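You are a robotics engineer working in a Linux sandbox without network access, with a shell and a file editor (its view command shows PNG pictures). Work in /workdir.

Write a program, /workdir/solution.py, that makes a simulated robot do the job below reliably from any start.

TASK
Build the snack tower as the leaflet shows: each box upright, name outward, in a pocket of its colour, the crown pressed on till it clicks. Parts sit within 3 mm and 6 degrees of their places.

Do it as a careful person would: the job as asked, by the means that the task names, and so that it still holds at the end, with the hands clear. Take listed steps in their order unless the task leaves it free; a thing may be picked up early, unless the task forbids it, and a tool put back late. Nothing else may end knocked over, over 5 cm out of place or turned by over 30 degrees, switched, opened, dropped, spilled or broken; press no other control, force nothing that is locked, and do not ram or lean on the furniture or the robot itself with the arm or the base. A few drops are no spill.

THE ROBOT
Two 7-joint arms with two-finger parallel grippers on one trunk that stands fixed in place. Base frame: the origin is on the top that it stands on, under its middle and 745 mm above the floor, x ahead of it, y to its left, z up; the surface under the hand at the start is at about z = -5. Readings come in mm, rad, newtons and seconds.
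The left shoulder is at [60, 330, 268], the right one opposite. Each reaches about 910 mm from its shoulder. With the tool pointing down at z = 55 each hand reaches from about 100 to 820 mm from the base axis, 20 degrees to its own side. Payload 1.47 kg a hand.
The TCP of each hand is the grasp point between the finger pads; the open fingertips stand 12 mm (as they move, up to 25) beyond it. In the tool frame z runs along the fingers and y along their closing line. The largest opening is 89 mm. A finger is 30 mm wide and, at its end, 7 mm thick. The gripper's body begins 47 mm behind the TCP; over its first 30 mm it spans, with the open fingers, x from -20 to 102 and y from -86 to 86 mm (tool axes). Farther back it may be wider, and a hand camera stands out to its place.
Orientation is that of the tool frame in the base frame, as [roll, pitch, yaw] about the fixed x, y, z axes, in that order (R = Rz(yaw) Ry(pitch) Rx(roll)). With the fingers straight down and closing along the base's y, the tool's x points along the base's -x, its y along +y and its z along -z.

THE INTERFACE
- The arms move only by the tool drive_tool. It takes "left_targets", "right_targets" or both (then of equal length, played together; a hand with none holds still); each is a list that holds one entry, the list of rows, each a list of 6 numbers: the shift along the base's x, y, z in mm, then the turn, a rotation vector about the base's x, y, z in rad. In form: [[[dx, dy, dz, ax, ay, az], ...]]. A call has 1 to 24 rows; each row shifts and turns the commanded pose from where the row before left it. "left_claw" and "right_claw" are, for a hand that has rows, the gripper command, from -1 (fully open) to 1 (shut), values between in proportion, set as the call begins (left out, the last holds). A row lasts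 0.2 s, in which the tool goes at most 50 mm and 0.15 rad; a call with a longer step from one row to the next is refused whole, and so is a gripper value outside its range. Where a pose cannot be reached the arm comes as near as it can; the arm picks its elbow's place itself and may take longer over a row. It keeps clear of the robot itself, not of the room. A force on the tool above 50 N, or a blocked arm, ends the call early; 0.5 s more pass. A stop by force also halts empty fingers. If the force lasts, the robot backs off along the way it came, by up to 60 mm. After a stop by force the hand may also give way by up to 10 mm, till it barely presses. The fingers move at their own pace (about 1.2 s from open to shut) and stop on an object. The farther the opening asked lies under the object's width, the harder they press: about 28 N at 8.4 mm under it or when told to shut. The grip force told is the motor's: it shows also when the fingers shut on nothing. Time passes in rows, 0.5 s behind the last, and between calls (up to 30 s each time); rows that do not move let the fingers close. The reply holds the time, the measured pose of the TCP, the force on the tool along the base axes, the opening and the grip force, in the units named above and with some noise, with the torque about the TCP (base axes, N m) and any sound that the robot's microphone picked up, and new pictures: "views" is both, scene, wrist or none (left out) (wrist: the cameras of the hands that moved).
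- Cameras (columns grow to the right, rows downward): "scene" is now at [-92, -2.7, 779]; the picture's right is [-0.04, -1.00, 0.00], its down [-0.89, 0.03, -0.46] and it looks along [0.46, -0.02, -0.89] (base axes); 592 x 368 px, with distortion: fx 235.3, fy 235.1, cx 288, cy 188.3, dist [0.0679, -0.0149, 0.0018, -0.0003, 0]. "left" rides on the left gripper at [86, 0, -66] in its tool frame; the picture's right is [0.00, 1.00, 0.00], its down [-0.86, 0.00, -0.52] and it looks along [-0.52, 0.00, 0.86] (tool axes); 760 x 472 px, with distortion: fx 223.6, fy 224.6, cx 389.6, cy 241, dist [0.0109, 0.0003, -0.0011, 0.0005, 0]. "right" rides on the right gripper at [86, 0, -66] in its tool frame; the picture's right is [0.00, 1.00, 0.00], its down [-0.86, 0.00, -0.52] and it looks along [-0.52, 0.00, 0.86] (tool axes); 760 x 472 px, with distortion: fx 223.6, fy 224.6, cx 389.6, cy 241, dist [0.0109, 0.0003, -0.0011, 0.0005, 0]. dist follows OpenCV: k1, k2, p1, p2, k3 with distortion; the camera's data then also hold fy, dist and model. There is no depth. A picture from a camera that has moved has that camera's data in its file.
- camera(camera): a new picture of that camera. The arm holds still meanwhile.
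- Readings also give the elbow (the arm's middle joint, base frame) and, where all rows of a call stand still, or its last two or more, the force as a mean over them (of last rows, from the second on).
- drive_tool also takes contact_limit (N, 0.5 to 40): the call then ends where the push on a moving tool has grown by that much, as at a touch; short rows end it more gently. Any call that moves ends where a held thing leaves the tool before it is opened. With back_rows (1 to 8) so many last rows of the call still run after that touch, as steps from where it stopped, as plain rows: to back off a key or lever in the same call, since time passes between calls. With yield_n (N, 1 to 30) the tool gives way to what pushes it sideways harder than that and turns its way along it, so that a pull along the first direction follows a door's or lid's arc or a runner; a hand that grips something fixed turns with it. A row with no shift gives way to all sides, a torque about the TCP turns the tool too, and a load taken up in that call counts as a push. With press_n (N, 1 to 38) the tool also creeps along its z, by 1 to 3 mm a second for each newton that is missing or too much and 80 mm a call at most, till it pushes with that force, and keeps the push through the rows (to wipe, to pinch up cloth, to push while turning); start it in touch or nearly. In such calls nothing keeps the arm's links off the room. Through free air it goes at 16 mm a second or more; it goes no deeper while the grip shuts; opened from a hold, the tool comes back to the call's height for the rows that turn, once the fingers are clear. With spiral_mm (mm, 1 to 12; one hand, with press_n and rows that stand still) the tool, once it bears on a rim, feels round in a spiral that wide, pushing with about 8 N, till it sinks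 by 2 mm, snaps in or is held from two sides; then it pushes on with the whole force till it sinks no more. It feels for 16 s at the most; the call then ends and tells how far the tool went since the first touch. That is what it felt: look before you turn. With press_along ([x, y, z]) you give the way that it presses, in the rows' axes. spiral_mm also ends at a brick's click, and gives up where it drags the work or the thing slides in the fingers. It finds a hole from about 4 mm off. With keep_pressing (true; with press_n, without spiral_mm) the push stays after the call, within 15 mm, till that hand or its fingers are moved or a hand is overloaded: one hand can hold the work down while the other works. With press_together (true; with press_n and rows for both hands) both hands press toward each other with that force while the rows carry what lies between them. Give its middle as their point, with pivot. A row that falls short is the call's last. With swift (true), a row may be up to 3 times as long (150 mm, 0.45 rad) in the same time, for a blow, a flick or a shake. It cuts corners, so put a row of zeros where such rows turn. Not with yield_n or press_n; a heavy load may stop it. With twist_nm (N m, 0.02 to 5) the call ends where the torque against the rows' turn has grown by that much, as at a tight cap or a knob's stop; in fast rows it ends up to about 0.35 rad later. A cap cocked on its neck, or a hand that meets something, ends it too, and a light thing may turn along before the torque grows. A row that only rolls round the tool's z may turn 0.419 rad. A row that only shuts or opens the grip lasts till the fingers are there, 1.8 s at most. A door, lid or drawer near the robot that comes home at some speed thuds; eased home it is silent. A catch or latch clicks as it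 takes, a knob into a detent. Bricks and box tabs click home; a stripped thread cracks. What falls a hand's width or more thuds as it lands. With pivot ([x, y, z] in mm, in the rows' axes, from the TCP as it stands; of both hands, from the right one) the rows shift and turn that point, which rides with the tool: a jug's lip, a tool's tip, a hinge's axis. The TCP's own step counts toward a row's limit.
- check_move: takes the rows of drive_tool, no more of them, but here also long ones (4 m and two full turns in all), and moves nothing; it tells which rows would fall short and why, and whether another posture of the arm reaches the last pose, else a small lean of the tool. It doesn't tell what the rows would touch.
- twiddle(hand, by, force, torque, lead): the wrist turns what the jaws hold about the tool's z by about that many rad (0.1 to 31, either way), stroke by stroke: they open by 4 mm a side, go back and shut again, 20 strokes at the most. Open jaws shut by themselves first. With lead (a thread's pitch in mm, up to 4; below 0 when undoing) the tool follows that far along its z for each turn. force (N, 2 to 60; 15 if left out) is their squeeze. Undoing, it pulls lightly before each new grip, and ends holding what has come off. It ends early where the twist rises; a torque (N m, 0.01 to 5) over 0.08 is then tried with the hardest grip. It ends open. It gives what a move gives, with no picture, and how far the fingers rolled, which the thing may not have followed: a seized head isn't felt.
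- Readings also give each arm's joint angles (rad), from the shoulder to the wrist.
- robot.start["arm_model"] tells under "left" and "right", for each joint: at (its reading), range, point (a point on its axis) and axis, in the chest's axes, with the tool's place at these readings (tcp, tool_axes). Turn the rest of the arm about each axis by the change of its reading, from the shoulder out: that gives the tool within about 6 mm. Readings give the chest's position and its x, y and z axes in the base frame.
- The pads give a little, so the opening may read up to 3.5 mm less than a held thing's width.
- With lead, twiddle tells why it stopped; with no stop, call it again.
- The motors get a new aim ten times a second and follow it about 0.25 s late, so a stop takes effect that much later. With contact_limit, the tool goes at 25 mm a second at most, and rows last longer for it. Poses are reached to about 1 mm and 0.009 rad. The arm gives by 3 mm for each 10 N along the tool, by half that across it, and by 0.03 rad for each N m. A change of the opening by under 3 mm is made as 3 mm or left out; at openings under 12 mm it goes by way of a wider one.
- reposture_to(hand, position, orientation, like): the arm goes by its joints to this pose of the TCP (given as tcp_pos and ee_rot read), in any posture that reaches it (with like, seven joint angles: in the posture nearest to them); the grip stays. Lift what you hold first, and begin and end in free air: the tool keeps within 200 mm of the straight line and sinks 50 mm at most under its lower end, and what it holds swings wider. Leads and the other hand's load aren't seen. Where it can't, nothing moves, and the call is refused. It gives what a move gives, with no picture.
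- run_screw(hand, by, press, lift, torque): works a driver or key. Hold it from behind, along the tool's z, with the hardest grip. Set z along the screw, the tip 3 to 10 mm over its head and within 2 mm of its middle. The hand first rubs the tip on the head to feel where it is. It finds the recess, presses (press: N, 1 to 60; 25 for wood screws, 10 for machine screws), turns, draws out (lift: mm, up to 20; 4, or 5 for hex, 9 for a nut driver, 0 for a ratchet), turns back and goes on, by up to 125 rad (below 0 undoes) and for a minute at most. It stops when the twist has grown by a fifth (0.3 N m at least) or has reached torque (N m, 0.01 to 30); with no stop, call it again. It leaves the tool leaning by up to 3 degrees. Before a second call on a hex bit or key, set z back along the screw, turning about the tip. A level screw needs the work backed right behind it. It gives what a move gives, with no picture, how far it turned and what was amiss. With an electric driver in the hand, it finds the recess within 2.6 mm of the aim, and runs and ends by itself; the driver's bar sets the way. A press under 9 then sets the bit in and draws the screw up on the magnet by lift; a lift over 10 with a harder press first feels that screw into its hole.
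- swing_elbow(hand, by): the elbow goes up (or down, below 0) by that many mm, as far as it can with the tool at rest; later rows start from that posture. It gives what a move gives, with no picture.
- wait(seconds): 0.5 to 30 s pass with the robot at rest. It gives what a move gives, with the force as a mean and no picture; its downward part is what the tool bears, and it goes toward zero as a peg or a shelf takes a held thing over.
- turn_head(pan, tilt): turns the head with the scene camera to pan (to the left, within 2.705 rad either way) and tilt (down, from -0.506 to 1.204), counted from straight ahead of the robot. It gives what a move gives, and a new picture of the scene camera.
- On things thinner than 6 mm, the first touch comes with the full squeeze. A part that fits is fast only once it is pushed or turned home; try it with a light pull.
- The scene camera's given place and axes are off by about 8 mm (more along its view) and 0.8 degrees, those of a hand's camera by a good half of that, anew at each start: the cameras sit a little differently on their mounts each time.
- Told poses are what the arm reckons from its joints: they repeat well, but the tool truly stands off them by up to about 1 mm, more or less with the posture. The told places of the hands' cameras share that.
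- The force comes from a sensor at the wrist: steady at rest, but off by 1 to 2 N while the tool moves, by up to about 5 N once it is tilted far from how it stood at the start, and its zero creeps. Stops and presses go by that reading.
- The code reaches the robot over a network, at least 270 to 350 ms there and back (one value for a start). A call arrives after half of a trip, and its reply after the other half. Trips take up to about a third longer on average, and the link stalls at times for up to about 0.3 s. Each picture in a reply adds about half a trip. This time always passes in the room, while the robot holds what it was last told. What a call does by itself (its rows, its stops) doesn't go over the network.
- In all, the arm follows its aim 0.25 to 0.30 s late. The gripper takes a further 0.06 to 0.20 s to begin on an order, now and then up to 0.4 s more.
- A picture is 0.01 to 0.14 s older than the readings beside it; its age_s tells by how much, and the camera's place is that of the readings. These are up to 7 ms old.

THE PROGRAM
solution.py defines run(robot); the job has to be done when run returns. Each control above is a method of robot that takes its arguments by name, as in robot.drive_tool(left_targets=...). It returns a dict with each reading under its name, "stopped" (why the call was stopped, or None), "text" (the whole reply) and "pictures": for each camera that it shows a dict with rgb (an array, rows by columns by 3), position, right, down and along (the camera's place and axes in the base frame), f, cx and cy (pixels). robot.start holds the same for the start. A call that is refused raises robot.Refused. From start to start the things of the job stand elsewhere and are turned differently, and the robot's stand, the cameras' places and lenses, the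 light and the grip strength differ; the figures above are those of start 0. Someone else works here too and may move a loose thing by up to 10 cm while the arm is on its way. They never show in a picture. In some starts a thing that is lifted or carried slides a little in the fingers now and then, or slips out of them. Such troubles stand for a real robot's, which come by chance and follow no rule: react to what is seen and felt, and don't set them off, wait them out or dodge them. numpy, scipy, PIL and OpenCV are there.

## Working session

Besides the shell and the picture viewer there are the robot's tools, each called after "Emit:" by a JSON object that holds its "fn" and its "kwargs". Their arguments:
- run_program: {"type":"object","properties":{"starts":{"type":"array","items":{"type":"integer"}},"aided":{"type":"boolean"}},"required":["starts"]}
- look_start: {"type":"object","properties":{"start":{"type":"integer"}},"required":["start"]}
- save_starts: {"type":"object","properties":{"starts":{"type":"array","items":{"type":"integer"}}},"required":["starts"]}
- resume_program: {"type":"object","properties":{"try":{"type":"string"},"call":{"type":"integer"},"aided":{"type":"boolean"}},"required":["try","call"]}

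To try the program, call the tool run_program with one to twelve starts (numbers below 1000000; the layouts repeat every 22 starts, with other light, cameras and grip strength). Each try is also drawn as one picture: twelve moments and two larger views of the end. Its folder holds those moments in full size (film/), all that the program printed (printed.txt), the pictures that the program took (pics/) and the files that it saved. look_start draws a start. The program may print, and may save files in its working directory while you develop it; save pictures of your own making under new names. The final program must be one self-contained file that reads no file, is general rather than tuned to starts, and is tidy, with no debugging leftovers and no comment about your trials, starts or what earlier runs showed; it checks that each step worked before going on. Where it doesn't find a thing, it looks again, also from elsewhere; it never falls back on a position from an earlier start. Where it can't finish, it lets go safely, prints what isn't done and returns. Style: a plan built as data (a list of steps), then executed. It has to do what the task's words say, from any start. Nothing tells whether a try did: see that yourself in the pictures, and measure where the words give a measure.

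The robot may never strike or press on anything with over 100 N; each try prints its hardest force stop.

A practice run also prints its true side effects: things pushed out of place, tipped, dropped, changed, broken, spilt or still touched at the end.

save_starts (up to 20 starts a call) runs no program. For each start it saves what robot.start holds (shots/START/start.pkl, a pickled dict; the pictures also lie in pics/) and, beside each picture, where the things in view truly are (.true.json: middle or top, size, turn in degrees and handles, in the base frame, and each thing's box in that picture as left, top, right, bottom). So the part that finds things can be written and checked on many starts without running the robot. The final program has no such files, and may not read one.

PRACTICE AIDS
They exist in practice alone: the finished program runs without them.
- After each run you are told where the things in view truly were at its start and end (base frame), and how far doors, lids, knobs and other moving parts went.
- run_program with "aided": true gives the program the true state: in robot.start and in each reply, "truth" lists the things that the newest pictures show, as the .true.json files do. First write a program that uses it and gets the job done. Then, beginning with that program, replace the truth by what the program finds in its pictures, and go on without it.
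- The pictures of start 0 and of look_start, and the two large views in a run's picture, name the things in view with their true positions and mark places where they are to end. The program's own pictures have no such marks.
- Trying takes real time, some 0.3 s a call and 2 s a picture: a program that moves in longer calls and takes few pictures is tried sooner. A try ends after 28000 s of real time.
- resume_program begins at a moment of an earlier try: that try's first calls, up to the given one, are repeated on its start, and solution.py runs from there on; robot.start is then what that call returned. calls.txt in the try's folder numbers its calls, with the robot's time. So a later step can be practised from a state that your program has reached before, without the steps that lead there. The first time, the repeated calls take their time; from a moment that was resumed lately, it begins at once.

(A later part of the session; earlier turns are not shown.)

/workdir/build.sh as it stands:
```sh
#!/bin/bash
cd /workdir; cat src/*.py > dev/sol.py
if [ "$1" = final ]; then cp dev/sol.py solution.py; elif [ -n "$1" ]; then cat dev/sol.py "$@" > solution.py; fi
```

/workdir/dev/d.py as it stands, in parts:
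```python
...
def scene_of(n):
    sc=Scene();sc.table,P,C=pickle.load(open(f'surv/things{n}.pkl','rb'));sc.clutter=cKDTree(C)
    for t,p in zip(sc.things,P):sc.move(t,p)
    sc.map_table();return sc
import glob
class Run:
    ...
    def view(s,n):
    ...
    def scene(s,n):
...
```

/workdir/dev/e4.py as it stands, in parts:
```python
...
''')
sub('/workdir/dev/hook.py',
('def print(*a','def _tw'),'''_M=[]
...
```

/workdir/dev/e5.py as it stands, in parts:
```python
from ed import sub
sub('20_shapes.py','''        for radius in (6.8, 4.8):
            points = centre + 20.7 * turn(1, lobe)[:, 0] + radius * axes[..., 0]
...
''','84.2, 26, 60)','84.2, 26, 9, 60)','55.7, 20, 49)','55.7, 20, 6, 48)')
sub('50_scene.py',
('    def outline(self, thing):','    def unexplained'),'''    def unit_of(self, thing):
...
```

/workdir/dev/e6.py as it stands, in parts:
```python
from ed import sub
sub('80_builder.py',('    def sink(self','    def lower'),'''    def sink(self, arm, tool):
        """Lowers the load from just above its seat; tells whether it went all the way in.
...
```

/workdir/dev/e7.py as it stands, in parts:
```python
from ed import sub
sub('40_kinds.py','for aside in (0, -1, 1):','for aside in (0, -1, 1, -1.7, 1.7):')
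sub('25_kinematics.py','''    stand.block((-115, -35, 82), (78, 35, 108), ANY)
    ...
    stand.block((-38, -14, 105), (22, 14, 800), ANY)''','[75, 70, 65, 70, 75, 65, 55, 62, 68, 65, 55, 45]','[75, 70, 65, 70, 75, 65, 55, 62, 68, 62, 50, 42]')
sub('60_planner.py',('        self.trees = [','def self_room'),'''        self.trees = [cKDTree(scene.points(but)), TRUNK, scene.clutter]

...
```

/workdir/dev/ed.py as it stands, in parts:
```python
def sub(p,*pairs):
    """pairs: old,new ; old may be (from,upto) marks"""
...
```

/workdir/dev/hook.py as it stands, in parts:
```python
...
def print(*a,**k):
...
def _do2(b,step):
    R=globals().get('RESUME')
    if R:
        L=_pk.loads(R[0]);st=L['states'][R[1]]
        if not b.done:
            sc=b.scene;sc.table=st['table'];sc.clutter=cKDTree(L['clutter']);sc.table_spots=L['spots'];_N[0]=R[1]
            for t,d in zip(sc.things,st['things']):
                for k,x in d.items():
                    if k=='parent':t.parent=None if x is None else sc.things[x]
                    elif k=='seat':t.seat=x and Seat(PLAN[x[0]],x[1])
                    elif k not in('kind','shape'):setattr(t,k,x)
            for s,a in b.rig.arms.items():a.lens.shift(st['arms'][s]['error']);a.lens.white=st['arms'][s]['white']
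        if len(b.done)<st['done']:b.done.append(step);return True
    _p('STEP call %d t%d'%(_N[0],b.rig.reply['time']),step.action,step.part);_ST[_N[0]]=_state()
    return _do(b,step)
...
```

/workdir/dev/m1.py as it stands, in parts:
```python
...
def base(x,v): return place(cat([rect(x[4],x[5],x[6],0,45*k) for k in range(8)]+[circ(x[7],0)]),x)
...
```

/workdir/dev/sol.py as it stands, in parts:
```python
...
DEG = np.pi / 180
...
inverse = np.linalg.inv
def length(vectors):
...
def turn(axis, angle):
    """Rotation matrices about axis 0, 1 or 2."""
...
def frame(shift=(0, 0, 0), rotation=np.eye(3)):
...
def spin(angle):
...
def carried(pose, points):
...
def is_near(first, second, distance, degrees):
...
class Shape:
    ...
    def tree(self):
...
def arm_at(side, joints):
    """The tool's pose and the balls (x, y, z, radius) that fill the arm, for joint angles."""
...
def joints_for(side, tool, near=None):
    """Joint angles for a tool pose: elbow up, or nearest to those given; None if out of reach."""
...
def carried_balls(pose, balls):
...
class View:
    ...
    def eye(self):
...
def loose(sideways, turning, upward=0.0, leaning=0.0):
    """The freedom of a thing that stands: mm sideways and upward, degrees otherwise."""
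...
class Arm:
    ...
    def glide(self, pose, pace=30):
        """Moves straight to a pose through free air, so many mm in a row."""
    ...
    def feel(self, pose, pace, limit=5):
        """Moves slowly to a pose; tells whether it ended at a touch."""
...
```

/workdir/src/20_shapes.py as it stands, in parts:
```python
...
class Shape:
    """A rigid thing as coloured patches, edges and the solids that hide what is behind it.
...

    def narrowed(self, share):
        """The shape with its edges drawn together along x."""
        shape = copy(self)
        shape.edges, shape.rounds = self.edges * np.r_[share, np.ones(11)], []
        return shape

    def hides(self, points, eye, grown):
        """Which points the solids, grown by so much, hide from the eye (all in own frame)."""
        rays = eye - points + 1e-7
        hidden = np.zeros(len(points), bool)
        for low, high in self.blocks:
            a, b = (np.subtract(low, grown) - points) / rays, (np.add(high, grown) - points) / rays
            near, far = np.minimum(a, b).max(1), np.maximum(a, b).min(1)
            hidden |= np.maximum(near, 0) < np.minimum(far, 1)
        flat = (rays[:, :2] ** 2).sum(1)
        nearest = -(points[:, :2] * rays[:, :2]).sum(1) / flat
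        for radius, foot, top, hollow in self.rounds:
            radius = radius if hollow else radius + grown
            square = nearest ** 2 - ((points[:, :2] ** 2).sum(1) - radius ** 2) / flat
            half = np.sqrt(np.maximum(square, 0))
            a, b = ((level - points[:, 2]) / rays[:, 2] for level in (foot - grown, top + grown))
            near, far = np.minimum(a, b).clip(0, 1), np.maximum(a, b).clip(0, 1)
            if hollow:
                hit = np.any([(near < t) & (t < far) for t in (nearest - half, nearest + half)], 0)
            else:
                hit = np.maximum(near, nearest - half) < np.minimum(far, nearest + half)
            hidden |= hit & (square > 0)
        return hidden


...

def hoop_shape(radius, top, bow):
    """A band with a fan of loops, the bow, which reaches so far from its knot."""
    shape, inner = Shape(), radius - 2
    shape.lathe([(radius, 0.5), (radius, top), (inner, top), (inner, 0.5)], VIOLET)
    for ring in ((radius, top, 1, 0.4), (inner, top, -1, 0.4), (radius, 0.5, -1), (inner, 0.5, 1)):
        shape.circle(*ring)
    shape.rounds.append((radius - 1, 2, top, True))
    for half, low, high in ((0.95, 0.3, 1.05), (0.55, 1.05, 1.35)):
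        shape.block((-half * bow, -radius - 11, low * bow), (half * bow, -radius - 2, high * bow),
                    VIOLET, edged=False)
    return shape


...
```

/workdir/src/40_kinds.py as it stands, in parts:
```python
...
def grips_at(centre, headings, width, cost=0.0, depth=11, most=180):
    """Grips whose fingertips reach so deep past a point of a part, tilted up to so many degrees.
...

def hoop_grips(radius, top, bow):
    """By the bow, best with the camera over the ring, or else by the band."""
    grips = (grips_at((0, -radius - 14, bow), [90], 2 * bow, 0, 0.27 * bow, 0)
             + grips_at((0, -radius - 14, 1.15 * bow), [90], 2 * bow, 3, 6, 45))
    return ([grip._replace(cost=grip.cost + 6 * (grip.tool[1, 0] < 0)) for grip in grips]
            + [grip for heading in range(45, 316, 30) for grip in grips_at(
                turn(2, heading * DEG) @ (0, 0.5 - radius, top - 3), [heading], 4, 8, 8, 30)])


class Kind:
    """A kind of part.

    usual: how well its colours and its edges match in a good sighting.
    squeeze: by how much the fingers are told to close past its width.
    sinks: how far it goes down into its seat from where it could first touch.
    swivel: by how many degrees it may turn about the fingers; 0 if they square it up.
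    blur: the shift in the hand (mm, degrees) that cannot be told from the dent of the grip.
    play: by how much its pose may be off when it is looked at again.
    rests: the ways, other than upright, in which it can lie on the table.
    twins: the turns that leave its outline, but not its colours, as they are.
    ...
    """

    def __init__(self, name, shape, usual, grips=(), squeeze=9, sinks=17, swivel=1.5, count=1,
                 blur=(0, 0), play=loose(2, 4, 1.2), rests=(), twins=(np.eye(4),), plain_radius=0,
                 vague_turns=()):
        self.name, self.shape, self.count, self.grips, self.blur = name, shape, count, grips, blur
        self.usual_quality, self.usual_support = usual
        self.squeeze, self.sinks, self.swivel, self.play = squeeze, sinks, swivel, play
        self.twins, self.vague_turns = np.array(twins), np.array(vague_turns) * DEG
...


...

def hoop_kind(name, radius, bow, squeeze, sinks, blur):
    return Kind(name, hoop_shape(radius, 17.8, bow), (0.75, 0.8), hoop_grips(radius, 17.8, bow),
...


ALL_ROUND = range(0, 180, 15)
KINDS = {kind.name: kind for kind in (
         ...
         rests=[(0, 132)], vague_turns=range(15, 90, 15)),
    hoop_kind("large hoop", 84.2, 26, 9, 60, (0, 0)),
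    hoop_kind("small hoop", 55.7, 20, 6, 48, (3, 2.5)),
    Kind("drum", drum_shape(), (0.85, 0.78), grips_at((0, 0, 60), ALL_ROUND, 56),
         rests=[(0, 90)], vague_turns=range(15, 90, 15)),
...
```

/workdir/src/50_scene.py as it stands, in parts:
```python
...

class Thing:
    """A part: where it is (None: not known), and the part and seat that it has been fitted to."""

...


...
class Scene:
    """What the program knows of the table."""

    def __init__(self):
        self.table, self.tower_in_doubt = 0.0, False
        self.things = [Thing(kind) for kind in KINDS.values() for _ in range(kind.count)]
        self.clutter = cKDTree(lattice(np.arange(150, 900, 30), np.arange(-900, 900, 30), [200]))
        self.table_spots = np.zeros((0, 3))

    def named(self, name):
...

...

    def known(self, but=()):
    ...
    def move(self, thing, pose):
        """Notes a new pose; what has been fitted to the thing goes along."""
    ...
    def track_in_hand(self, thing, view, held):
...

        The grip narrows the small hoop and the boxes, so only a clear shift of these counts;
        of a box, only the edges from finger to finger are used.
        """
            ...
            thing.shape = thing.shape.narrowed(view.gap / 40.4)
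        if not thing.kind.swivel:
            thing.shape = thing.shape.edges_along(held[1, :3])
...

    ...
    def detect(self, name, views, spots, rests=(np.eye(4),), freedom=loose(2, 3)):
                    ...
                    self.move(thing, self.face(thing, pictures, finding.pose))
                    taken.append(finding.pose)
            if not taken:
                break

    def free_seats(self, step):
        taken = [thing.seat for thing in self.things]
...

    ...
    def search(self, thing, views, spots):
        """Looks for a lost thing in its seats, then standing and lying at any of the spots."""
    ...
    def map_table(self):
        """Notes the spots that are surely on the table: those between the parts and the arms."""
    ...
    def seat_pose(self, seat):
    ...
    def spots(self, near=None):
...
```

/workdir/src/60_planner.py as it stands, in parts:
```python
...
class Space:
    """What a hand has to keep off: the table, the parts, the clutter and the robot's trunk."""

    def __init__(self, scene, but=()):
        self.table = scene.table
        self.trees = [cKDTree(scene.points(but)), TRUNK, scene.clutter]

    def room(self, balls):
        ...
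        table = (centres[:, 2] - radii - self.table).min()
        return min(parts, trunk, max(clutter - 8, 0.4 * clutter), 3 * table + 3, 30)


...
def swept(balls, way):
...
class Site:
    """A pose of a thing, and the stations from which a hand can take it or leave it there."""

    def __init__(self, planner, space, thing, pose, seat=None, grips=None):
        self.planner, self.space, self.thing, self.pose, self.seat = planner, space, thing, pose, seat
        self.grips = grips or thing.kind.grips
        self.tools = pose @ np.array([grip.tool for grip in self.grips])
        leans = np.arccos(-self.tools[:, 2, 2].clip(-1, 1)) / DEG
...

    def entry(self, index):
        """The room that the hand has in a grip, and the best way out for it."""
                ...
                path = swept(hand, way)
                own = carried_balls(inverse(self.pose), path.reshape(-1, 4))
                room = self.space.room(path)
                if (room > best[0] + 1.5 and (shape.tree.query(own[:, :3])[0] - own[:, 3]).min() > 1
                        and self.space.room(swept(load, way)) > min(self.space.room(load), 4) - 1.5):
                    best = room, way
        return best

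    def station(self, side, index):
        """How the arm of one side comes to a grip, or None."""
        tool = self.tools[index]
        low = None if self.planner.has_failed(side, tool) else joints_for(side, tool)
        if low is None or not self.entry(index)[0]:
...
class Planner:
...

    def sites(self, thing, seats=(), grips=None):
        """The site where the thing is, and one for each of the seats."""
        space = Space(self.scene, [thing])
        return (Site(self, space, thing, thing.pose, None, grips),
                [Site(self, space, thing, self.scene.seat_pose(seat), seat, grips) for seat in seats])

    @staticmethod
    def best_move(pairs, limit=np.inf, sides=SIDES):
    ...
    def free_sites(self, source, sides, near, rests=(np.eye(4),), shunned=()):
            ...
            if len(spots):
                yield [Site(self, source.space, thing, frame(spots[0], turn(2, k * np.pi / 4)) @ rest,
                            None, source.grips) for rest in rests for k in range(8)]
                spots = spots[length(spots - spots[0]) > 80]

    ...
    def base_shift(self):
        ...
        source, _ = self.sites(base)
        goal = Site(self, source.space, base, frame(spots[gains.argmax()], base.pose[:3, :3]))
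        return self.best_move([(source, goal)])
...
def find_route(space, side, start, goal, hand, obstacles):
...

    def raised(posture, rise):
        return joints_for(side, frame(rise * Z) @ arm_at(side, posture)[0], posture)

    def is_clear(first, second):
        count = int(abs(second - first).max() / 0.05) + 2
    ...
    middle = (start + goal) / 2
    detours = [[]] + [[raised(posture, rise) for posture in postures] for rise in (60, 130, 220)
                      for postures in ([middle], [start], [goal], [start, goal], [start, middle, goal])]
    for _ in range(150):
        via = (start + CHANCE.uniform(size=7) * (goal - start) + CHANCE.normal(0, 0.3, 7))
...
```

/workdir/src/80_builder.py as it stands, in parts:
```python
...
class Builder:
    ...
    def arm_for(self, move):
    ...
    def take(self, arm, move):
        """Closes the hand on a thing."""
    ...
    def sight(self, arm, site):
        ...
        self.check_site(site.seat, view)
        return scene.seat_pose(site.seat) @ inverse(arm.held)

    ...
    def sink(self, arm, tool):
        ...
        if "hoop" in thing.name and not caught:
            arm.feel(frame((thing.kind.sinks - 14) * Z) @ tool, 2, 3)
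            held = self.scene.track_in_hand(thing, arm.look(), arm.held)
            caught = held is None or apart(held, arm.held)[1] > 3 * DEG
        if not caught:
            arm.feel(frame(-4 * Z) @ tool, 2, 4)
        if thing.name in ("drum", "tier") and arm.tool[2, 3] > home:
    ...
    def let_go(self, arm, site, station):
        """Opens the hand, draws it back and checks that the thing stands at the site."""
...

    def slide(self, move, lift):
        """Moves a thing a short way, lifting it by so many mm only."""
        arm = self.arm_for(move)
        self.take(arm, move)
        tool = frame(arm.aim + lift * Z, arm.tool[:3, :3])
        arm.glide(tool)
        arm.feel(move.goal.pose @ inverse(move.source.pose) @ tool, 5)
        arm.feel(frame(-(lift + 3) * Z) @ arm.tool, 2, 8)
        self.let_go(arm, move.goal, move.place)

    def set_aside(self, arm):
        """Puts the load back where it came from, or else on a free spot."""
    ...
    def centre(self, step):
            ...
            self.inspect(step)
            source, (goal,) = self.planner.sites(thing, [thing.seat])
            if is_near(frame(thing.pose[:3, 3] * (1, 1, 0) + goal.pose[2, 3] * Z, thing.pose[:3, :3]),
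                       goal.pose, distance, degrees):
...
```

```bash
cd /workdir/runs && for r in 016* 018* 019*; do echo == $r;  awk '/STEP.*fit small hoop/{f=1} /STEP.*fit crown/{exit} f&&/track small|held|feel \((2|1)/{print}' $r/trace.txt | tail -n +3| cut -c1-130 | head -9; done; cd ../dev;  cat > t44.py <<'E'
from d import *
for r in sorted(glob.glob('../runs/019*')+glob.glob('../runs/022*')):
    R=Run(r.split('/')[-1]);print(r[-11:],[l['gap'] for l in R.V if l['state']['arms'][l['side']]['load']==3][:14],[l['gap'] for l in R.V if l['state']['arms'][l['side']]['load']==2][:4])
E
python t44.py
```

```text
== 016_start0
== 016_start1
== 016_start2
== 016_start3
== 016_start5
== 016_start6
== 018_start0
== 018_start1
   held gap 36.4 F 16.6 [-0.6  0.  -0.3  0.   0.   0. ]
   track small hoop [175] OK m1.01 q0.58 s0.66 w1081 n26 [-0.5  1.6 -0.9 -0.2 -0.9 -1.3]
   track small hoop [176] OK m1.41 q0.96 s0.83 w628 n25 [-1.   1.1 -2.8 -0.1 -2.1 -0.9]
   feel (2, 4) True [-0.1  0.7  2.8  0.3 -0.  -0.3] [0.2 0.  1.4]
   track small hoop [177] OK m1.03 q-0.05 s1.06 w308 n30 [-2.6 -0.1 -0.1  0.  -0.  -0. ]
   track small hoop [178, 179] OK m1.26 q0.39 s1.03 w567 n130 [-1.9  0.7 -1.6  0.4 -0.2 -2.9] off [-0.9  4.2  1.6  0.5 -0.4  2.4]
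   held gap 47.6 F 13.5 [-0.3  0.  -0.5  0.   0.   0. ]
   feel (2, 4) True [ 0.4  0.2  7.   0.1  0.1 -0.1] [ 0.2  0.1 -0.3]
   held gap 41.2 F 12.7 [0.3 0.  0.5 0.  0.  0. ]
== 018_start11
   held gap 36.4 F 13.4 [0. 0. 0. 0. 0. 0.]
   track small hoop [122] OK m1.27 q1.13 s0.59 w10073 n115 [-0.4  1.5  3.  -0.1 -2.1  1.2]
   track small hoop [123] OK m1.12 q0.98 s0.54 w10029 n116 [-0.3 -0.1  0.5 -0.1 -0.5 -0.1]
   feel (2, 4) True [ 0.1  0.5  2.5 -0.1 -0.1 -0.1] [-0.8  0.1  1.3]
   track small hoop [124] OK m0.88 q-0.40 s1.12 w410 n40 [ 4.7 -1.2  0.2  0.4 -0.  -9.7]
   track small hoop [125, 126, 127] OK m0.97 q0.05 s0.93 w704 n224 [ 0.3  0.  -2.1 -0.3  0.1 10.5] off [-1.6  4.8  2.1  0.3 -0.2 -
   track small hoop [128] OK m1.15 q0.14 s1.06 w328 n61 [   2.3   -0.1   -0.    -0.4    0.1 -114.1]
   track small hoop [129] LOST m0.74 q-0.54 s1.07 w479 n64 [ 0.7 -1.   0.  -0.   0.   0.1]
   track small hoop [133] OK m0.94 q0.03 s0.92 w304 n66 [   1.    -0.4   -0.    -0.4   -0.3 -175.5]
== 018_start15
== 018_start3
== 018_start6
== 019_start0
   held gap 36.8 F 17.2 [-0.3  0.  -0.3  0.   0.   0. ]
   track small hoop [117] OK m1.38 q0.71 s0.95 w12876 n124 [ 0.9 -0.5 -1.1 -0.2  0.3 -0.5]
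   track small hoop [118] OK m1.34 q0.61 s0.98 w12837 n124 [ 0.4 -0.   0.3 -0.1 -0.4 -0. ]
   feel (2, 4) True [-0.5  0.5  5.5  0.2  0.  -0.3] [-0.9  0.3  2.1]
   track small hoop [119] OK m1.38 q0.48 s1.10 w1244 n77 [ 0.7 -0.7 -0.   0.   0.   0. ]
   track small hoop [120, 121, 122] OK m1.43 q0.86 s0.91 w3089 n367 [-0.  -0.1 -1.5  0.3 -0.2 -0.1] off [-0.6  0.6  1.5 -0.2 -0.3 
== 019_start1
   held gap 36.0 F 16.0 [0.1 0.  0.1 0.  0.  0. ]
   track small hoop [139] OK m1.42 q0.77 s0.96 w13309 n115 [ 0.6 -0.5 -0.4  0.1 -0.3 -0.4]
   track small hoop [140] OK m1.38 q0.70 s0.97 w12992 n115 [ 0.5  0.2 -0.4  0.2 -0.3  0.2]
   feel (2, 4) True [ 0.7  0.9  5.3  0.   0.1 -0.4] [-0.2  0.5  1.6]
   track small hoop [141] OK m1.35 q0.59 s1.00 w1310 n97 [ 1.   0.4 -0.4  0.   0.   0. ]
   track small hoop [142, 143, 144] OK m1.37 q0.86 s0.86 w3056 n313 [-0.7  0.8 -0.3  0.4  0.3  0. ] off [-0.7  1.2  0.7 -0.  -0.5 
   track small hoop [145] OK m1.37 q0.64 s0.98 w1261 n86 [0.  1.2 0.6 0.  0.  0. ] off [ 0.5  1.2  0.1 -0.  -0.5 -0. ]
   track small hoop [146] OK m1.54 q0.56 s1.20 w1279 n32 [ 0.8 -0.5  2.1  0.   0.   0. ] off [ 0.1  2.  -2.  -0.  -0.5 -0. ]
   held gap 38.0 F 16.8 [-0.3  0.   0.5  0.   0.   0. ]
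== 019_start10
   held gap 36.4 F 13.5 [0.1 0.  0.2 0.  0.  0. ]
   track small hoop [119] OK m1.37 q0.63 s0.99 w13382 n117 [ 0.9  0.3 -0.8  0.   0.4  0.3]
   track small hoop [120] OK m1.32 q0.66 s0.93 w13663 n116 [-0.  -0.5  0.6  0.  -1.1 -0.4]
   feel (2, 4) True [ 1.  -0.3  3.5 -0.1  0.  -0.2] [-0.7  0.5  0.9]
   track small hoop [121] OK m1.34 q0.50 s1.04 w1192 n75 [ 3.2 -0.2  0.8  0.   0.   0. ]
   track small hoop [122, 123, 124] OK m1.26 q0.71 s0.84 w2951 n304 [ 0.3 -1.2 -1.5 -0.3 -0.3 -0. ] off [-1.1  2.3  0.7  0.1 -0.4 
   track small hoop [125] OK m1.36 q0.56 s1.02 w1294 n76 [0.1 0.9 1.8 0.  0.  0. ] off [-0.2  2.4 -1.1  0.1 -0.4  0. ]
   track small hoop [126] OK m1.45 q0.38 s1.22 w1638 n34 [ 1.  -0.1  1.3  0.   0.   0. ] off [-0.3  3.4 -2.4  0.1 -0.4  0. ]
   held gap 38.1 F 16.1 [0.2 0.  0.7 0.  0.  0. ]
== 019_start11
   held gap 35.6 F 11.0 [0.5 0.  0.5 0.  0.  0. ]
   track small hoop [116] OK m1.24 q0.44 s0.98 w13727 n111 [ 0.8  0.5 -0.6 -0.1 -0.1  0.4]
   track small hoop [117] OK m1.29 q0.49 s1.00 w13938 n111 [-0.   0.4  0.4 -0.1 -0.8  0.2]
   feel (2, 4) True [ 0.1  0.4  3.3  0.1 -0.1  0.3] [-0.3  0.7  0.8]
   track small hoop [118] OK m1.22 q0.62 s0.85 w1370 n75 [-0.9 -3.3 -0.4  0.   0.   0. ]
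   track small hoop [119, 120, 121] LOST m0.63 q-0.02 s0.64 w3437 n366 [ 1.9 -1.  -2.9 -0.4 -0.4  0. ] off [-3.3 -0.9  0.4 -0.  -0
== 019_start15
   held gap 36.7 F 13.9 [ 0.2  0.  -0.2  0.   0.   0. ]
   track small hoop [110] OK m1.35 q0.63 s0.97 w12899 n122 [ 0.8 -0.3 -0.7 -0.2 -0.1 -0.3]
   track small hoop [111] OK m1.34 q0.57 s0.99 w13476 n123 [ 0.1 -0.  -0.5  0.   0.5 -0. ]
   feel (2, 4) True [-0.3  0.9  3.5 -0.  -0.2  0.2] [-0.3  0.   1. ]
   track small hoop [112] OK m1.30 q0.47 s1.02 w1353 n74 [ 3.9 -0.4  0.8  0.   0.   0. ]
   track small hoop [113, 114, 115] OK m1.25 q0.65 s0.86 w3029 n320 [ 1.   0.3 -1.4  0.  -0.9 -0. ] off [-1.4  4.1  0.6  0.1 -0.9 
   track small hoop [116] OK m1.30 q0.49 s1.01 w1138 n81 [-0.3  1.   1.8  0.   0.   0. ] off [-0.4  3.8 -1.2  0.1 -0.9  0. ]
   track small hoop [117] OK m1.45 q0.39 s1.22 w1439 n33 [ 0.8 -0.3  1.3  0.   0.   0. ] off [-0.6  4.6 -2.4  0.1 -0.9  0. ]
   held gap 38.8 F 16.2 [0.2 0.  0.7 0.  0.  0. ]
== 019_start3
   held gap 37.2 F 20.7 [-0.1  0.  -0.   0.   0.   0. ]
   track small hoop [130] OK m1.39 q0.70 s0.97 w13085 n128 [ 0.6 -0.6 -1.6  0.2  0.6 -0.5]
   track small hoop [131] OK m1.37 q0.64 s0.98 w12354 n128 [ 0.2 -0.2  0.4  0.1 -0.3 -0.1]
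   feel (2, 4) True [-0.2  0.6  5.2 -0.2 -0.1  0. ] [ 0.9 -0.8  1.6]
   track small hoop [132] OK m1.47 q0.59 s1.12 w1124 n83 [ 0.9 -0.2 -0.4  0.   0.   0. ]
   track small hoop [133, 134, 135] OK m1.50 q1.01 s0.90 w2986 n363 [-0.1 -0.  -1.4  0.2  0.1  0. ] off [-0.2  0.8  1.8  0.   0.2 
== 019_start6
   held gap 36.4 F 15.2 [ 0.2  0.  -0.2  0.   0.   0. ]
   track small hoop [129] OK m1.37 q0.60 s1.01 w12323 n125 [ 0.9  0.1 -1.  -0.   0.6  0.1]
   track small hoop [130] OK m1.40 q0.64 s1.02 w12832 n124 [-0.   0.1  0.  -0.  -0.2  0. ]
   feel (2, 4) True [ 0.7  0.3  4.5  0.3  0.  -0.2] [-0.2 -0.1  0.5]
   track small hoop [131] OK m1.35 q0.65 s0.96 w1233 n81 [ 3.2 -0.1  0.4  0.   0.   0. ]
   track small hoop [132, 133, 134] OK m1.33 q0.72 s0.90 w2977 n242 [ 0.2 -1.2 -0.8  0.2  0.5 -0. ] off [-1.2  2.9  0.4  0.4  0.4 
   track small hoop [135] OK m1.21 q0.51 s0.91 w1182 n79 [1.  1.2 1.4 0.  0.  0. ] off [-0.   3.9 -1.1  0.4  0.4  0. ]
   track small hoop [136] OK m1.51 q0.62 s1.14 w1342 n35 [ 0.6 -0.7  2.   0.   0.   0. ] off [-0.8  4.5 -3.1  0.4  0.4  0. ]
   held gap 38.4 F 21.4 [0.2 0.  0.6 0.  0.  0. ]
== 019_start9
   held gap 35.6 F 11.4 [-0.3  0.   0.3  0.   0.   0. ]
   track small hoop [127] OK m1.31 q0.61 s0.95 w13795 n114 [ 0.8 -0.3  0.4 -0.4 -0.9 -0.4]
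   track small hoop [128] OK m1.34 q0.61 s0.98 w14182 n113 [ 0.4 -0.4 -0.7  0.1  0.1 -0.3]
   feel (2, 4) True [ 0.7 -0.8  3.2  0.2 -0.   0. ] [-0.4 -1.   1.4]
   track small hoop [129] OK m1.17 q0.49 s0.87 w1461 n77 [1.7 0.4 0.4 0.  0.  0. ]
   track small hoop [130, 131, 132] OK m1.06 q0.54 s0.74 w3229 n331 [-1.   0.5 -1.3 -0.2  0.7  0. ] off [ 1.6  2.   0.9  0.3  0.6 
   track small hoop [133] OK m1.16 q0.32 s0.97 w1289 n78 [-0.5 -1.2  1.3  0.   0.   0. ] off [ 0.4  1.5 -0.4  0.3  0.6 -0. ]
   track small hoop [134] OK m0.88 q0.05 s0.85 w1550 n28 [ 1.2 -2.8  1.3  0.   0.   0. ] off [-2.4  2.7 -1.6  0.3  0.6 -0. ]
   held gap 38.7 F 17.6 [0.  0.  0.3 0.  0.  0. ]
/019_start0 [36.8, 36.8] [51.7, 51.7]
/019_start1 [36.8, 36.8] [51.6, 52.0]
019_start10 [36.4, 36.4] [49.0, 49.0]
019_start11 [34.8, 34.8] [52.8, 52.8]
019_start15 [36.4, 36.0] [51.7, 51.7]
/019_start3 [36.8, 36.8] [51.2, 51.2]
/019_start6 [36.4, 36.4] [52.8, 52.8, 52.0, 52.0]
/019_start9 [35.6, 36.1] [4.0, 4.0, 49.3, 49.3]
022_start12 [36.0, 36.0, 38.4, 38.4, 38.1, 38.1, 38.1] [51.7, 51.7, 51.7]
022_start14 [36.0, 36.0, 38.3, 38.3, 38.0] [50.8, 50.8, 50.8]
022_start16 [] []
022_start18 [35.5, 35.5, 36.7, 36.7, 37.9, 37.9, 39.1, 39.1, 39.1] [4.3, 4.3, 52.1, 52.1]
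/022_start2 [35.3, 35.3, 38.9, 38.5, 38.5] [51.8, 51.8, 51.8]
022_start20 [] [52.8, 52.8, 52.4]
/022_start4 [36.0, 36.0, 39.6, 39.6, 39.6, 39.6, 39.6, 39.6, 39.3, 39.3, 39.3, 39.3, 39.3, 39.3] [52.1, 52.1, 52.1]
/022_start5 [35.4, 35.4, 38.4, 38.1, 38.8, 38.8, 38.8] [50.3, 50.3, 50.3]
/022_start7 [] []
/022_start8 [36.3, 36.0, 36.0, 36.0, 36.0, 36.0, 37.5, 36.3, 39.6, 39.9, 39.6, 38.7, 38.7, 38.7] [3.6, 3.6, 51.6, 51.6]
```

```bash
cd /workdir/dev; cat ed.py; cat > e1.py <<'E'
from ed import sub
sub('60_planner.py',
'''    """What a hand has to keep off: the table, the parts, the clutter and the robot's trunk."""

    def __init__(self, scene, but=()):
        self.table = scene.table
''','''    """What a hand has to keep off: table, parts, clutter, trunk and what lies beyond the fence."""

    def __init__(self, scene, but=()):
        self.table, self.fence = scene.table, scene.fence
''',
'''        return min(parts, trunk, max(clutter - 8, 0.4 * clutter), 3 * table + 3, 30)''',
'''        fence = (np.interp(centres[:, 1], ACROSS, self.fence) - centres[:, 0] - radii).min()
        return min(parts, trunk, max(clutter - 8, 0.4 * clutter), 3 * table + 3, fence, 30)''',
'''                own = carried_balls(inverse(self.pose), path.reshape(-1, 4))
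                room = self.space.room(path)
                if (room > best[0] + 1.5 and (shape.tree.query(own[:, :3])[0] - own[:, 3]).min() > 1
                        and self.space.room(swept(load, way)) > min(self.space.room(load), 4) - 1.5):
                    best = room, way
        return best
''','''                room = self.space.room(path)
                if (room > best[0] + 1.5 and (self.is_proven or self.clears_thing(path))
                        and self.space.room(swept(load, way)) > min(self.space.room(load), 4) - 1.5):
                    best = room, way
        return best

    def clears_thing(self, balls):
        own = carried_balls(inverse(self.pose), balls.reshape(-1, 4))
        return (self.thing.shape.tree.query(own[:, :3])[0] - own[:, 3]).min() > 1
''',
'''        self.grips = grips or thing.kind.grips
''','''        self.grips, self.is_proven = grips or thing.kind.grips, len(grips or ()) == 1
''',
('''    def raised(posture, rise):''','''    def is_clear'''),'''    def shifted(posture, rise, pull):
        return joints_for(side, frame(rise * Z - pull * X) @ arm_at(side, posture)[0], posture)

''',
('''    detours = [[]] + [[raised''','''    for _ in range(150)'''),'''    shifts = [(60, 0), (130, 0), (60, 130), (220, 0), (130, 220)]
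    detours = [[]] + [[shifted(posture, *shift) for posture in postures] for shift in shifts
                      for postures in ([middle], [start], [goal], [start, goal], [start, middle, goal])]
''')
sub('50_scene.py','''class Thing:''','''ACROSS = np.arange(-1300, 1301, 20)


class Thing:''',
'''    """What the program knows of the table."""
''','''    """What the program knows of the table.

    fence: how far ahead the arms may swing at each y of ACROSS.  A bare wall shows in no stereo
    pair and may stand at a slant, so they go farther out only where a part lies.
    """
''',
'''        self.table_spots = np.zeros((0, 3))
''','''        self.table_spots, self.fence = np.zeros((0, 3)), 680 - abs(ACROSS) / 4
''',
'''                    taken.append(finding.pose)
''','''                    taken.append(finding.pose)
                    x, y, _ = max(carried(thing.pose, thing.shape.points).tolist())
                    self.fence = np.maximum(self.fence, x + 75 - abs(ACROSS - y) / 4)
''')
E
python e1.py; cd ..; ./build.sh; cat dev/t42.py dev/p1.py; grep -A8 -E "MOVE.*large hoop.* w4 " runs/019_start9/trace.txt runs/022_start{8,18}/trace.txt -h | grep -E "held|MOVE|track large" | cut -c1-130
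```

```text
def sub(p,*pairs):
    """pairs: old,new ; old may be (from,upto) marks"""
    p=p if p[0]=='/' else '/workdir/src/'+p;s=open(p).read()
    for a,b in zip(pairs[::2],pairs[1::2]):
        if isinstance(a,tuple):
            i=s.index(a[0]);j=s.index(a[1],i+1) if a[1] else len(s);s=s[:i]+b+s[j:]
        else:
            assert s.count(a)==1,(a,s.count(a));s=s.replace(a,b)
    open(p,'w').write(s)
from d import *
R=Run('022_start5');sc=scene_at(R,211);l=R.V[59];print(l['side'],xyzw(l['tool']),l['gap'])
q=joints_for('left',l['tool']);print(q, abs(arm_at('left',q)[1][:8]-l['balls'][len(TRUNK_BALLS):][:8]).max())
sp=Space(sc);hand=hand_balls(round(l['gap']));rt=find_route(sp,'left',q,PARKED,hand,IDLE_BALLS['left']);print(rt)
for a,b in zip([q]+rt,rt):
  for p in np.linspace(a,b,9):
    T,B=arm_at('left',p);print(xyzw(T),round(sp.room(carried_balls(T,hand))),round(sp.room(B[3:])),round(self_room('left',p[None],hand,IDLE_BALLS['left'])))
cv2.imwrite('/tmp/a.png',mapof(sc))
from d import *
def desc(m):
    ln=lambda s:round(np.degrees(np.arccos(-s.tool[2,2].clip(-1,1))));i=[g is m.grip for g in m.source.grips].index(True)
    return '%s %s%s c%.0f w%d g%d lean %d/%d room %.0f/%.0f'%(m.source.thing.name[:7],m.side[0],'' if m.goal.seat else ' RELAY',m.cost,m.grip.width,m.grip.cost,ln(m.pick),ln(m.place),m.source.entry(i)[0],m.goal.entry(i)[0])
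for n in map(int,sys.argv[1:]):
    sc=scene_of(n);pl=Planner(sc);t0=time.time();o=[];b=sc.the('base');sides='';q=dict.fromkeys(SIDES,PARKED);vias=0
    m=pl.base_shift()
    if m:o.append('SHIFT %d'%apart(b.pose,m.goal.pose)[0]);sc.move(b,m.goal.pose)
    sc.move(b,pl.base_front())
    for st in PLAN:
        if st.action!='fit':continue
        for it in range(10):
            th=[t for t in sc.named(st.part) if t.parent is None]
            if not th:break
            seats=sc.free_seats(st)
            m=pl.next_move(th,seats)
            if m is None:
                o.append('FAIL %s %s'%(st.part,th[0].pose[:2,3].round()));t=th[0];sc.move(t,sc.seat_pose(seats[0]));t.parent=sc.the(st.on);t.seat=seats[0];continue
            t=m.source.thing;sides+=m.side[0]
            hand=hand_balls(round(m.pick.opening))
            r1=find_route(Space(sc),m.side,q[m.side],m.pick.joints,hand,IDLE_BALLS[m.side])
            r2=find_route(Space(sc,[t]),m.side,m.pick.joints,m.place.joints,np.r_[hand,carried_balls(inverse(m.grip.tool),t.shape.beads)],IDLE_BALLS[m.side]);q=dict.fromkeys(SIDES,PARKED);q[m.side]=m.place.joints
            if r1 is None or r2 is None:o.append('NOROUTE %s %d %s %s %s'%(desc(m),r1 is None,m.pick.joints,m.place.joints,xyzw(t.pose)))
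            else: vias+=len(r1)+len(r2)-2
            if m.cost>14 or not m.goal.seat:o.append(desc(m))
            sc.move(t,m.goal.pose)
            if m.goal.seat:t.parent=sc.the(st.on);t.seat=m.goal.seat
    print(n,round(time.time()-t0),sides,vias,' | '.join(o),flush=True)
MOVE call 257 t567 large hoop right RELAY c10 w4 g8 lean 0/0 [  48.7 -524.9   -6.6] [ 152.  -622.    -5.5]
   track large hoop [73] OK m1.66 q1.00 s1.06 w3750 n223 [ 0.2  0.8 -0.8 -0.   0.  -9. ]
MOVE call 262 t586 large hoop right RELAY c10 w4 g8 lean 0/0 [  48.9 -525.6   -5.8] [ 152.  -622.    -5.5]
   track large hoop [74] OK m1.70 q1.09 s1.05 w3953 n222 [-0.  -0.1 -0.   0.  -0.   3. ]
   track large hoop [75] LOST m-0.49 q-0.90 s0.04 w7362 n197 [-0.5 -0.2  1.5  0.   0.   0. ]
MOVE call 276 t620 large hoop right RELAY c9 w4 g8 lean 0/0 [ 120.3 -569.1   -5.4] [ 104.  -550.    -5.5]
   track large hoop [79] OK m1.72 q1.07 s1.08 w4281 n225 [0.  0.6 0.2 0.  0.  0. ]
   track large hoop [80] OK m1.73 q1.10 s1.06 w6983 n201 [ 0.5  0.1 -0.1 -0.  -0.  -1.5]
   held gap 4.0 F 26.1 [-0.2  0.  -0.3  0.   0.   0. ]
   track large hoop [81] OK m1.77 q1.19 s1.06 w7834 n148 [ 1.1 -0.2 -0.  -0.1  0.2 -0.5]
   track large hoop [82] OK m1.79 q1.18 s1.08 w8383 n149 [ 0.4 -0.2 -0.2  0.1  0.1 -0.2]
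MOVE call 247 t529 large hoop right RELAY c10 w4 g8 lean 0/0 [ 214.7 -454.5   -1.3] [488.   62.   -1.4]
   track large hoop [71] OK m1.78 q1.19 s1.07 w3690 n219 [-0.6  0.7  0.5 -0.  -0.   3. ]
   track large hoop [72] OK m1.78 q1.18 s1.08 w6494 n191 [ 0.2  0.1 -0.1 -0.   0.   1.5]
MOVE call 254 t559 large hoop right RELAY c10 w4 g8 lean 0/0 [ 214.6 -453.6   -1.7] [488.   62.   -1.4]
   track large hoop [73] OK m1.73 q1.15 s1.04 w3460 n220 [-0.1 -0.2  0.2 -0.   0.  -3. ]
   track large hoop [74] OK m1.78 q1.19 s1.07 w6631 n193 [-0.1  0.5 -0.2 -0.   0.   3. ]
   held gap 3.6 F 25.5 [-0.5  0.   1.   0.   0.   0. ]
   track large hoop [75] OK m1.74 q1.25 s1.00 w6259 n135 [ 1.1 -0.3  0.1 -0.1  0.1 -0.5]
   track large hoop [76] OK m1.79 q1.26 s1.03 w6426 n135 [-0.1 -0.2 -0.4  0.1  0.1  0. ]
MOVE call 246 t538 large hoop left RELAY c10 w4 g8 lean 0/0 [ 245.1 -376.2   -2.6] [ 440.  -106.    -2.5]
   track large hoop [71] OK m1.62 q1.18 s0.92 w4187 n225 [-0.5  1.4  0.6  0.  -0.   1.5]
   track large hoop [72] OK m1.73 q1.23 s0.99 w6722 n198 [ 0.  -0.4 -0.4  0.   0.   0. ]
   held gap 4.3 F 25.9 [ 0.3  0.  -0.2  0.   0.   0. ]
   track large hoop [73] OK m1.71 q1.30 s0.93 w7649 n136 [-0.3 -0.4  0.4  0.   0.3  0.2]
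   track large hoop [74] OK m1.72 q1.28 s0.95 w7502 n138 [-0.1 -0.2  0.1  0.1  0.1  0.1]
```

```bash
cd /workdir/dev && cat > e1.py <<'E'
from ed import sub
sub('40_kinds.py',
('def hoop_grips','class Kind'),'''def bow_grips(radius, bow):
    """By the bow of a hoop, best with the camera over the ring."""
    grips = (grips_at((0, -radius - 14, bow), [90], 2 * bow, 0, 0.27 * bow, 0)
             + grips_at((0, -radius - 14, 1.15 * bow), [90], 2 * bow, 3, 6, 45))
    return [grip._replace(cost=grip.cost + 6 * (grip.tool[1, 0] < 0)) for grip in grips]


def band_grips(radius, depth, cost):
    return [grip for heading in range(45, 316, 30) for grip in grips_at(
        turn(2, heading * DEG) @ (0, 1.3 - radius, BAND - 3), [heading], 4, cost, depth - 3, 30)]


''',
'''    sinks: how far it goes down into its seat from where it could first touch.
''','''    handles: grips that can be had while it is in its seat.
    sinks: how far the hand lowers it from where it could first touch.
    slides: how far it then slides down by itself, where the fingers cannot follow.
''',
'''grips=(), squeeze=9, sinks=17, swivel=1.5, count=1,
                 blur=(0, 0), play=loose(2, 4, 1.2), rests=(), twins=(np.eye(4),), plain_radius=0,
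                 vague_turns=()):
''','''grips=(), handles=(), squeeze=9, sinks=17, slides=0,
                 swivel=1.5, count=1, blur=(0, 0), play=loose(2, 4, 1.2), rests=(),
                 twins=(np.eye(4),), plain_radius=0, vague_turns=()):
''',
'''        self.usual_quality, self.usual_support = usual
''','''        (self.usual_quality, self.usual_support), self.handles, self.slides = usual, handles, slides
''',
('def hoop_kind','ALL_ROUND = '),'''def hoop_kind(name, radius, bow, grips, **traits):
    return Kind(name, hoop_shape(radius, bow), (0.75, 0.8), grips, bow_grips(radius, bow),
                play=loose(2, 0, 1.2), twins=spin(np.arange(0, 360, 1.5) * DEG),
                plain_radius=radius + 1, **traits)


''',
'''    hoop_kind("large hoop", 84.2, 26, 9, 60, (0, 0)),
    hoop_kind("small hoop", 55.7, 20, 6, 48, (3, 2.5)),
''','''    hoop_kind("large hoop", 84.2, 26, bow_grips(84.2, 26) + band_grips(84.2, 11, 8), sinks=60),
    # A grip on its bow would pinch the small hoop out of round.
    hoop_kind("small hoop", 55.7, 20, band_grips(55.7, 7, 0), squeeze=6, sinks=8, slides=40),
''')
sub('20_shapes.py',('    def narrowed','    def hides'),'',
'''def hoop_shape(radius, top, bow):''','''BAND = 17.8


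def hoop_shape(radius, bow):''',
'shape, inner = Shape(), radius - 2','shape, inner, top = Shape(), radius - 2, BAND')
sub('50_scene.py',('        The grip narrows the small','        if not thing.kind.swivel'),'''        The grip narrows a box, so only its edges from finger to finger are used, and only a clear
        shift counts.
        """
        self.move(thing, view.tool @ held)
''')
sub('60_planner.py','''[Site(self, space, thing, self.scene.seat_pose(seat), seat, grips) for seat in seats])''',
'''[Site(self, space, thing, raised @ self.scene.seat_pose(seat), seat) for seat in seats])''',
'''        space = Space(self.scene, [thing])
        return (Site''','''        space, raised = Space(self.scene, [thing]), frame(thing.kind.slides * Z)
        return (Site''')
sub('80_builder.py',
'''        return scene.seat_pose(site.seat) @ inverse(arm.held)''','''        return frame(thing.kind.slides * Z) @ scene.seat_pose(site.seat) @ inverse(arm.held)''',
'''            arm.feel(frame((thing.kind.sinks - 14) * Z) @ tool, 2, 3)
''','''            arm.feel(frame(max(thing.kind.sinks - 14, 0) * Z) @ tool, 2, 3)
''',
'''        if not caught:
            arm.feel(frame(-4''','''        if thing.kind.slides:
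            return not caught and is_near(arm.tool, tool, 1.5, 2)
        if not caught:
            arm.feel(frame(-4''',
('''    def slide(self''','''    def set_aside'''),'''    def slide(self, move, pose, lift):
        """Moves a thing a short way to a pose, lifting it by so many mm only."""
        arm = self.arm_for(move)
        self.take(arm, move)
        tool = frame(arm.aim + lift * Z, arm.tool[:3, :3])
        arm.glide(tool)
        arm.feel(pose @ inverse(move.source.pose) @ tool, 5)
        arm.feel(frame(-(lift + 3) * Z) @ arm.tool, 2, 8)
        self.let_go(arm, move.goal, move.place)

''' if 0 else '''    def slide(self, move, lift):
        """Moves a thing a short way, lifting it by so many mm only."""
        arm = self.arm_for(move)
        self.take(arm, move)
        tool = frame(arm.aim + lift * Z, arm.tool[:3, :3])
        arm.glide(tool)
        arm.feel(move.goal.pose @ inverse(move.source.pose) @ tool, 5)
        arm.feel(frame(-(lift + 3) * Z) @ arm.tool, 2, 8)
        self.let_go(arm, move.goal, move.place)

''',
'''            source, (goal,) = self.planner.sites(thing, [thing.seat])
''','''            source, _ = self.planner.sites(thing, grips=thing.kind.handles)
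            goal = source.moved(self.scene.seat_pose(thing.seat), thing.seat)
''')
sub('60_planner.py','''    def entry(self, index):''','''    def moved(self, pose, seat=None):
        return Site(self.planner, self.space, self.thing, pose, seat, self.grips)

    def entry(self, index):''',
('''        space, raised = Space(self.scene, [thing])''','''    @staticmethod'''),'''        source = Site(self, Space(self.scene, [thing]), thing, thing.pose, None, grips or thing.kind.grips)
        raised = frame(thing.kind.slides * Z)
        return source, [source.moved(raised @ self.scene.seat_pose(seat), seat) for seat in seats]

''',
'''    def __init__(self, planner, space, thing, pose, seat=None, grips=None):''','''    def __init__(self, planner, space, thing, pose, seat, grips):''',
'''grips or thing.kind.grips, len(grips or ()) == 1''','''grips, len(grips) == 1''',
('''                yield [Site(self, source.space''','''                spots = spots[length(spots - spots[0])'''),'''                yield [source.moved(frame(spots[0], turn(2, k * np.pi / 4)) @ rest)
                       for rest in rests for k in range(8)]
''',
'''Site(self, source.space, base, frame(spots[gains.argmax()], base.pose[:3, :3]))''','''source.moved(frame(spots[gains.argmax()], base.pose[:3, :3]))''')
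E
python e1.py; cd ..; ./build.sh; cd dev; (OMP_NUM_THREADS=1 python p1.py 0 1 2 3 4 5 6 7 8 9 10 > /tmp/p1a.txt 2>&1 &) ; OMP_NUM_THREADS=1 python p1.py 11 12 13 14 15 16 17 18 19 20 21 | cut -c1-420; sleep 20; cut -c1-420 /tmp/p1a.txt
```

```text
11 9 lrlrlrllrllrrlrrll 15 
12 64 llrrllrllrrrrrlrrrrr 13 green b l RELAY c3 w42 g1 lean 15/15 room 16/30 | small h r RELAY c5 w4 g0 lean 30/30 room 14/17
13 15 lrlllrrllllrrlllrll 10 large h l RELAY c8 w4 g8 lean 0/0 room 22/22
14 17 llllrllrrrrrllrrrr 7 large h r c27 w52 g9 lean 15/15 room 27/7
15 28 llrllrlrllrrrlrrlrr 13 small h r RELAY c5 w4 g0 lean 30/30 room 16/17
16 35 rllrllrllllrlllllrrr 11 large h l RELAY c9 w4 g8 lean 0/0 room 17/22 | purple  l c20 w42 g2 lean 15/15 room 3/8 | purple  l RELAY c17 w18 g5 lean 45/45 room 9/16
17 13 rlrrllrrlrlrrrrr 10 FAIL tier [ 573. -414.] | FAIL small hoop [ 606. -578.]
18 15 llrllllllllrllrlrrl 10 large h l RELAY c9 w4 g8 lean 0/0 room 16/22
19 10 lrrlrrrlrlrrrrlrrl 11 
20 20 rllrrrlrllllrrlrrll 13 purple  l RELAY c45 w18 g5 lean 75/75 room 4/25 | NOROUTE purple  r c5 w42 g2 lean 0/0 room 30/9 1 [ 1.45  0.04 -0.    2.18  0.    0.92 -0.12] [ 1.12  0.06 -0.    1.86  0.    1.22  2.47] [116.  134.   -7.4   0.    0. ]
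21 12 lrlllrrlllllrlrrll 10 
0 16 lrrrlrlrrlrrrllrlr 10 NOROUTE tier r c0 w24 g0 lean 0/0 room 30/30 1 [ 0.44  0.13  0.    2.03 -0.    0.98  0.22] [ 0.96 -0.22  0.    2.15  0.    1.22 -0.83] [ 506.3 -117.8   -4.5 -167.3    0. ]
1 17 rlrrrlrrrrrrrrrrrr 9 yellow  r c16 w18 g0 lean 45/45 room 8/14 | purple  r c14 w42 g2 lean 15/15 room 30/5 | purple  r c20 w42 g2 lean 15/15 room 4/5
2 13 lrrlrrlrrrrrrrrrr 6 green b r c16 w18 g0 lean 15/15 room 30/9 | FAIL small hoop [ 577. -659.]
3 63 lllrrlllrrlrrrrrlrrl 11 large h r RELAY c9 w4 g8 lean 0/0 room 22/22 | purple  r RELAY c6 w42 g2 lean 0/0 room 8/30
4 36 rrrlrlrlrrrrrllrr 12 FAIL tier [ 541. -514.] | purple  l RELAY c12 w18 g5 lean 30/30 room 17/30 | FAIL small hoop [ 530. -677.]
5 16 rrrrrrrlrrrrrrrr 4 green b r c20 w18 g0 lean 30/30 room 13/4 | FAIL tier [ 541. -558.] | purple  r c17 w42 g2 lean 15/15 room 30/5 | FAIL small hoop [ 533. -710.]
6 36 lllllrlllrrrrlrrrr 6 purple  l c15 w42 g2 lean 0/0 room 5/6 | purple  r RELAY c2 w18 g0 lean 15/15 room 13/30 | FAIL small hoop [ 614. -455.]
7 45 rrrlrrrrrlrrrrlrrrr 5 SHIFT 44 | yellow  r RELAY c33 w42 g5 lean 30/30 room 9/26 | NOROUTE green b l c12 w18 g0 lean 15/15 room 4/9 1 [ 1.68  0.21 -0.19  1.99 -0.11  0.71 -2.6 ] [1.14 0.86 0.2  0.91 0.1  1.3  1.83] [ 122.6 -235.6   -6.1  -59.4    0. ]
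```

```bash
cd /workdir/dev && pkill -f p1.py; cat > e1.py <<'E'
from ed import sub
sub('50_scene.py','''                    x, y, _ = max(carried(thing.pose, thing.shape.points).tolist())
                    self.fence = np.maximum(self.fence, x + 75 - abs(ACROSS - y) / 4)
''','''                    self.fence_in(thing)
''','''    def free_seats(self''','''    def fence_in(self, thing):
        x, y, _ = max(carried(thing.pose, thing.shape.points).tolist())
        self.fence = np.maximum(self.fence, x + 75 - abs(ACROSS - y) / 4)

    def free_seats(self''')
sub('/workdir/dev/d.py','    sc.map_table();return sc','    [sc.fence_in(t) for t in sc.known()];sc.map_table();return sc',
'''                elif k not in('kind','shape'):setattr(t,k,x)
        return sc''','''                elif k not in('kind','shape'):setattr(t,k,x)
        for t,d in zip(sc.things,s.log['states'][sorted(s.log['states'])[1]]['things']):
            if d['pose'] is not None:u=copy(t);u.pose=d['pose'];sc.fence_in(u)
        return sc''')
sub('/workdir/dev/hook.py',"            for s,a in b.rig.arms.items():a.lens","            [sc.fence_in(t) for t in sc.known()]\n            for s,a in b.rig.arms.items():a.lens")
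E
python e1.py; cd ..; ./build.sh; cd dev; cat > p1all.sh <<'E'
export OMP_NUM_THREADS=1
python p1.py 0 1 2 3 4 5 6 7 8 9 > /tmp/p1a.txt 2>&1 &
python p1.py 10 11 12 13 14 15 16 17 18 19 20 21 > /tmp/p1b.txt 2>&1; wait
cat /tmp/p1a.txt /tmp/p1b.txt | python -c "
import sys,re
for l in sys.stdin:
    p=l.strip().split(' ',4);print(p[:2],len(p[2]),[x for x in (p[4] if len(p)>4 else '').split(' | ') if 'FAIL' in x or 'NOROUTE' in x or re.search(r' c([3-9]\d|2[5-9]|\d\d\d) ',x) or 'small' in x])"
E
bash p1all.sh
```

```text
['0', '15'] 18 []
['1', '18'] 18 []
['2', '13'] 18 []
['3', '62'] 20 []
['4', '38'] 19 []
['5', '17'] 18 []
['6', '38'] 19 []
['7', '45'] 19 ['yellow  r RELAY c33 w42 g5 lean 30/30 room 9/26']
['8', '25'] 19 []
['9', '71'] 20 []
['10', '21'] 18 ['NOROUTE drum l c0 w56 g0 lean 0/0 room 17/30 1 [ 0.99  0.79  0.    1.02 -0.    1.33 -0.42] [ 1.24  0.73 -0.    1.07  0.    1.34  1.5 ] [ 428.  -231.5   -0.9 -110.6    0. ]']
['11', '9'] 18 []
['12', '48'] 19 ['NOROUTE purple  l c9 w42 g2 lean 0/0 room 13/9 0 [ 1.49  0.24 -0.    1.91  0.    0.99 -1.19] [ 1.28  0.83 -0.    0.71  0.    1.6   1.34] [  94.3 -198.4   -5.1  116.6    0. ]']
['13', '15'] 19 []
['14', '16'] 18 ['large h r c27 w52 g9 lean 15/15 room 27/7']
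['15', '10'] 18 []
['16', '20'] 19 []
['17', '13'] 18 []
['18', '15'] 19 []
['19', '11'] 18 []
['20', '18'] 19 ['purple  l RELAY c45 w18 g5 lean 75/75 room 4/25']
['21', '11'] 18 []
```

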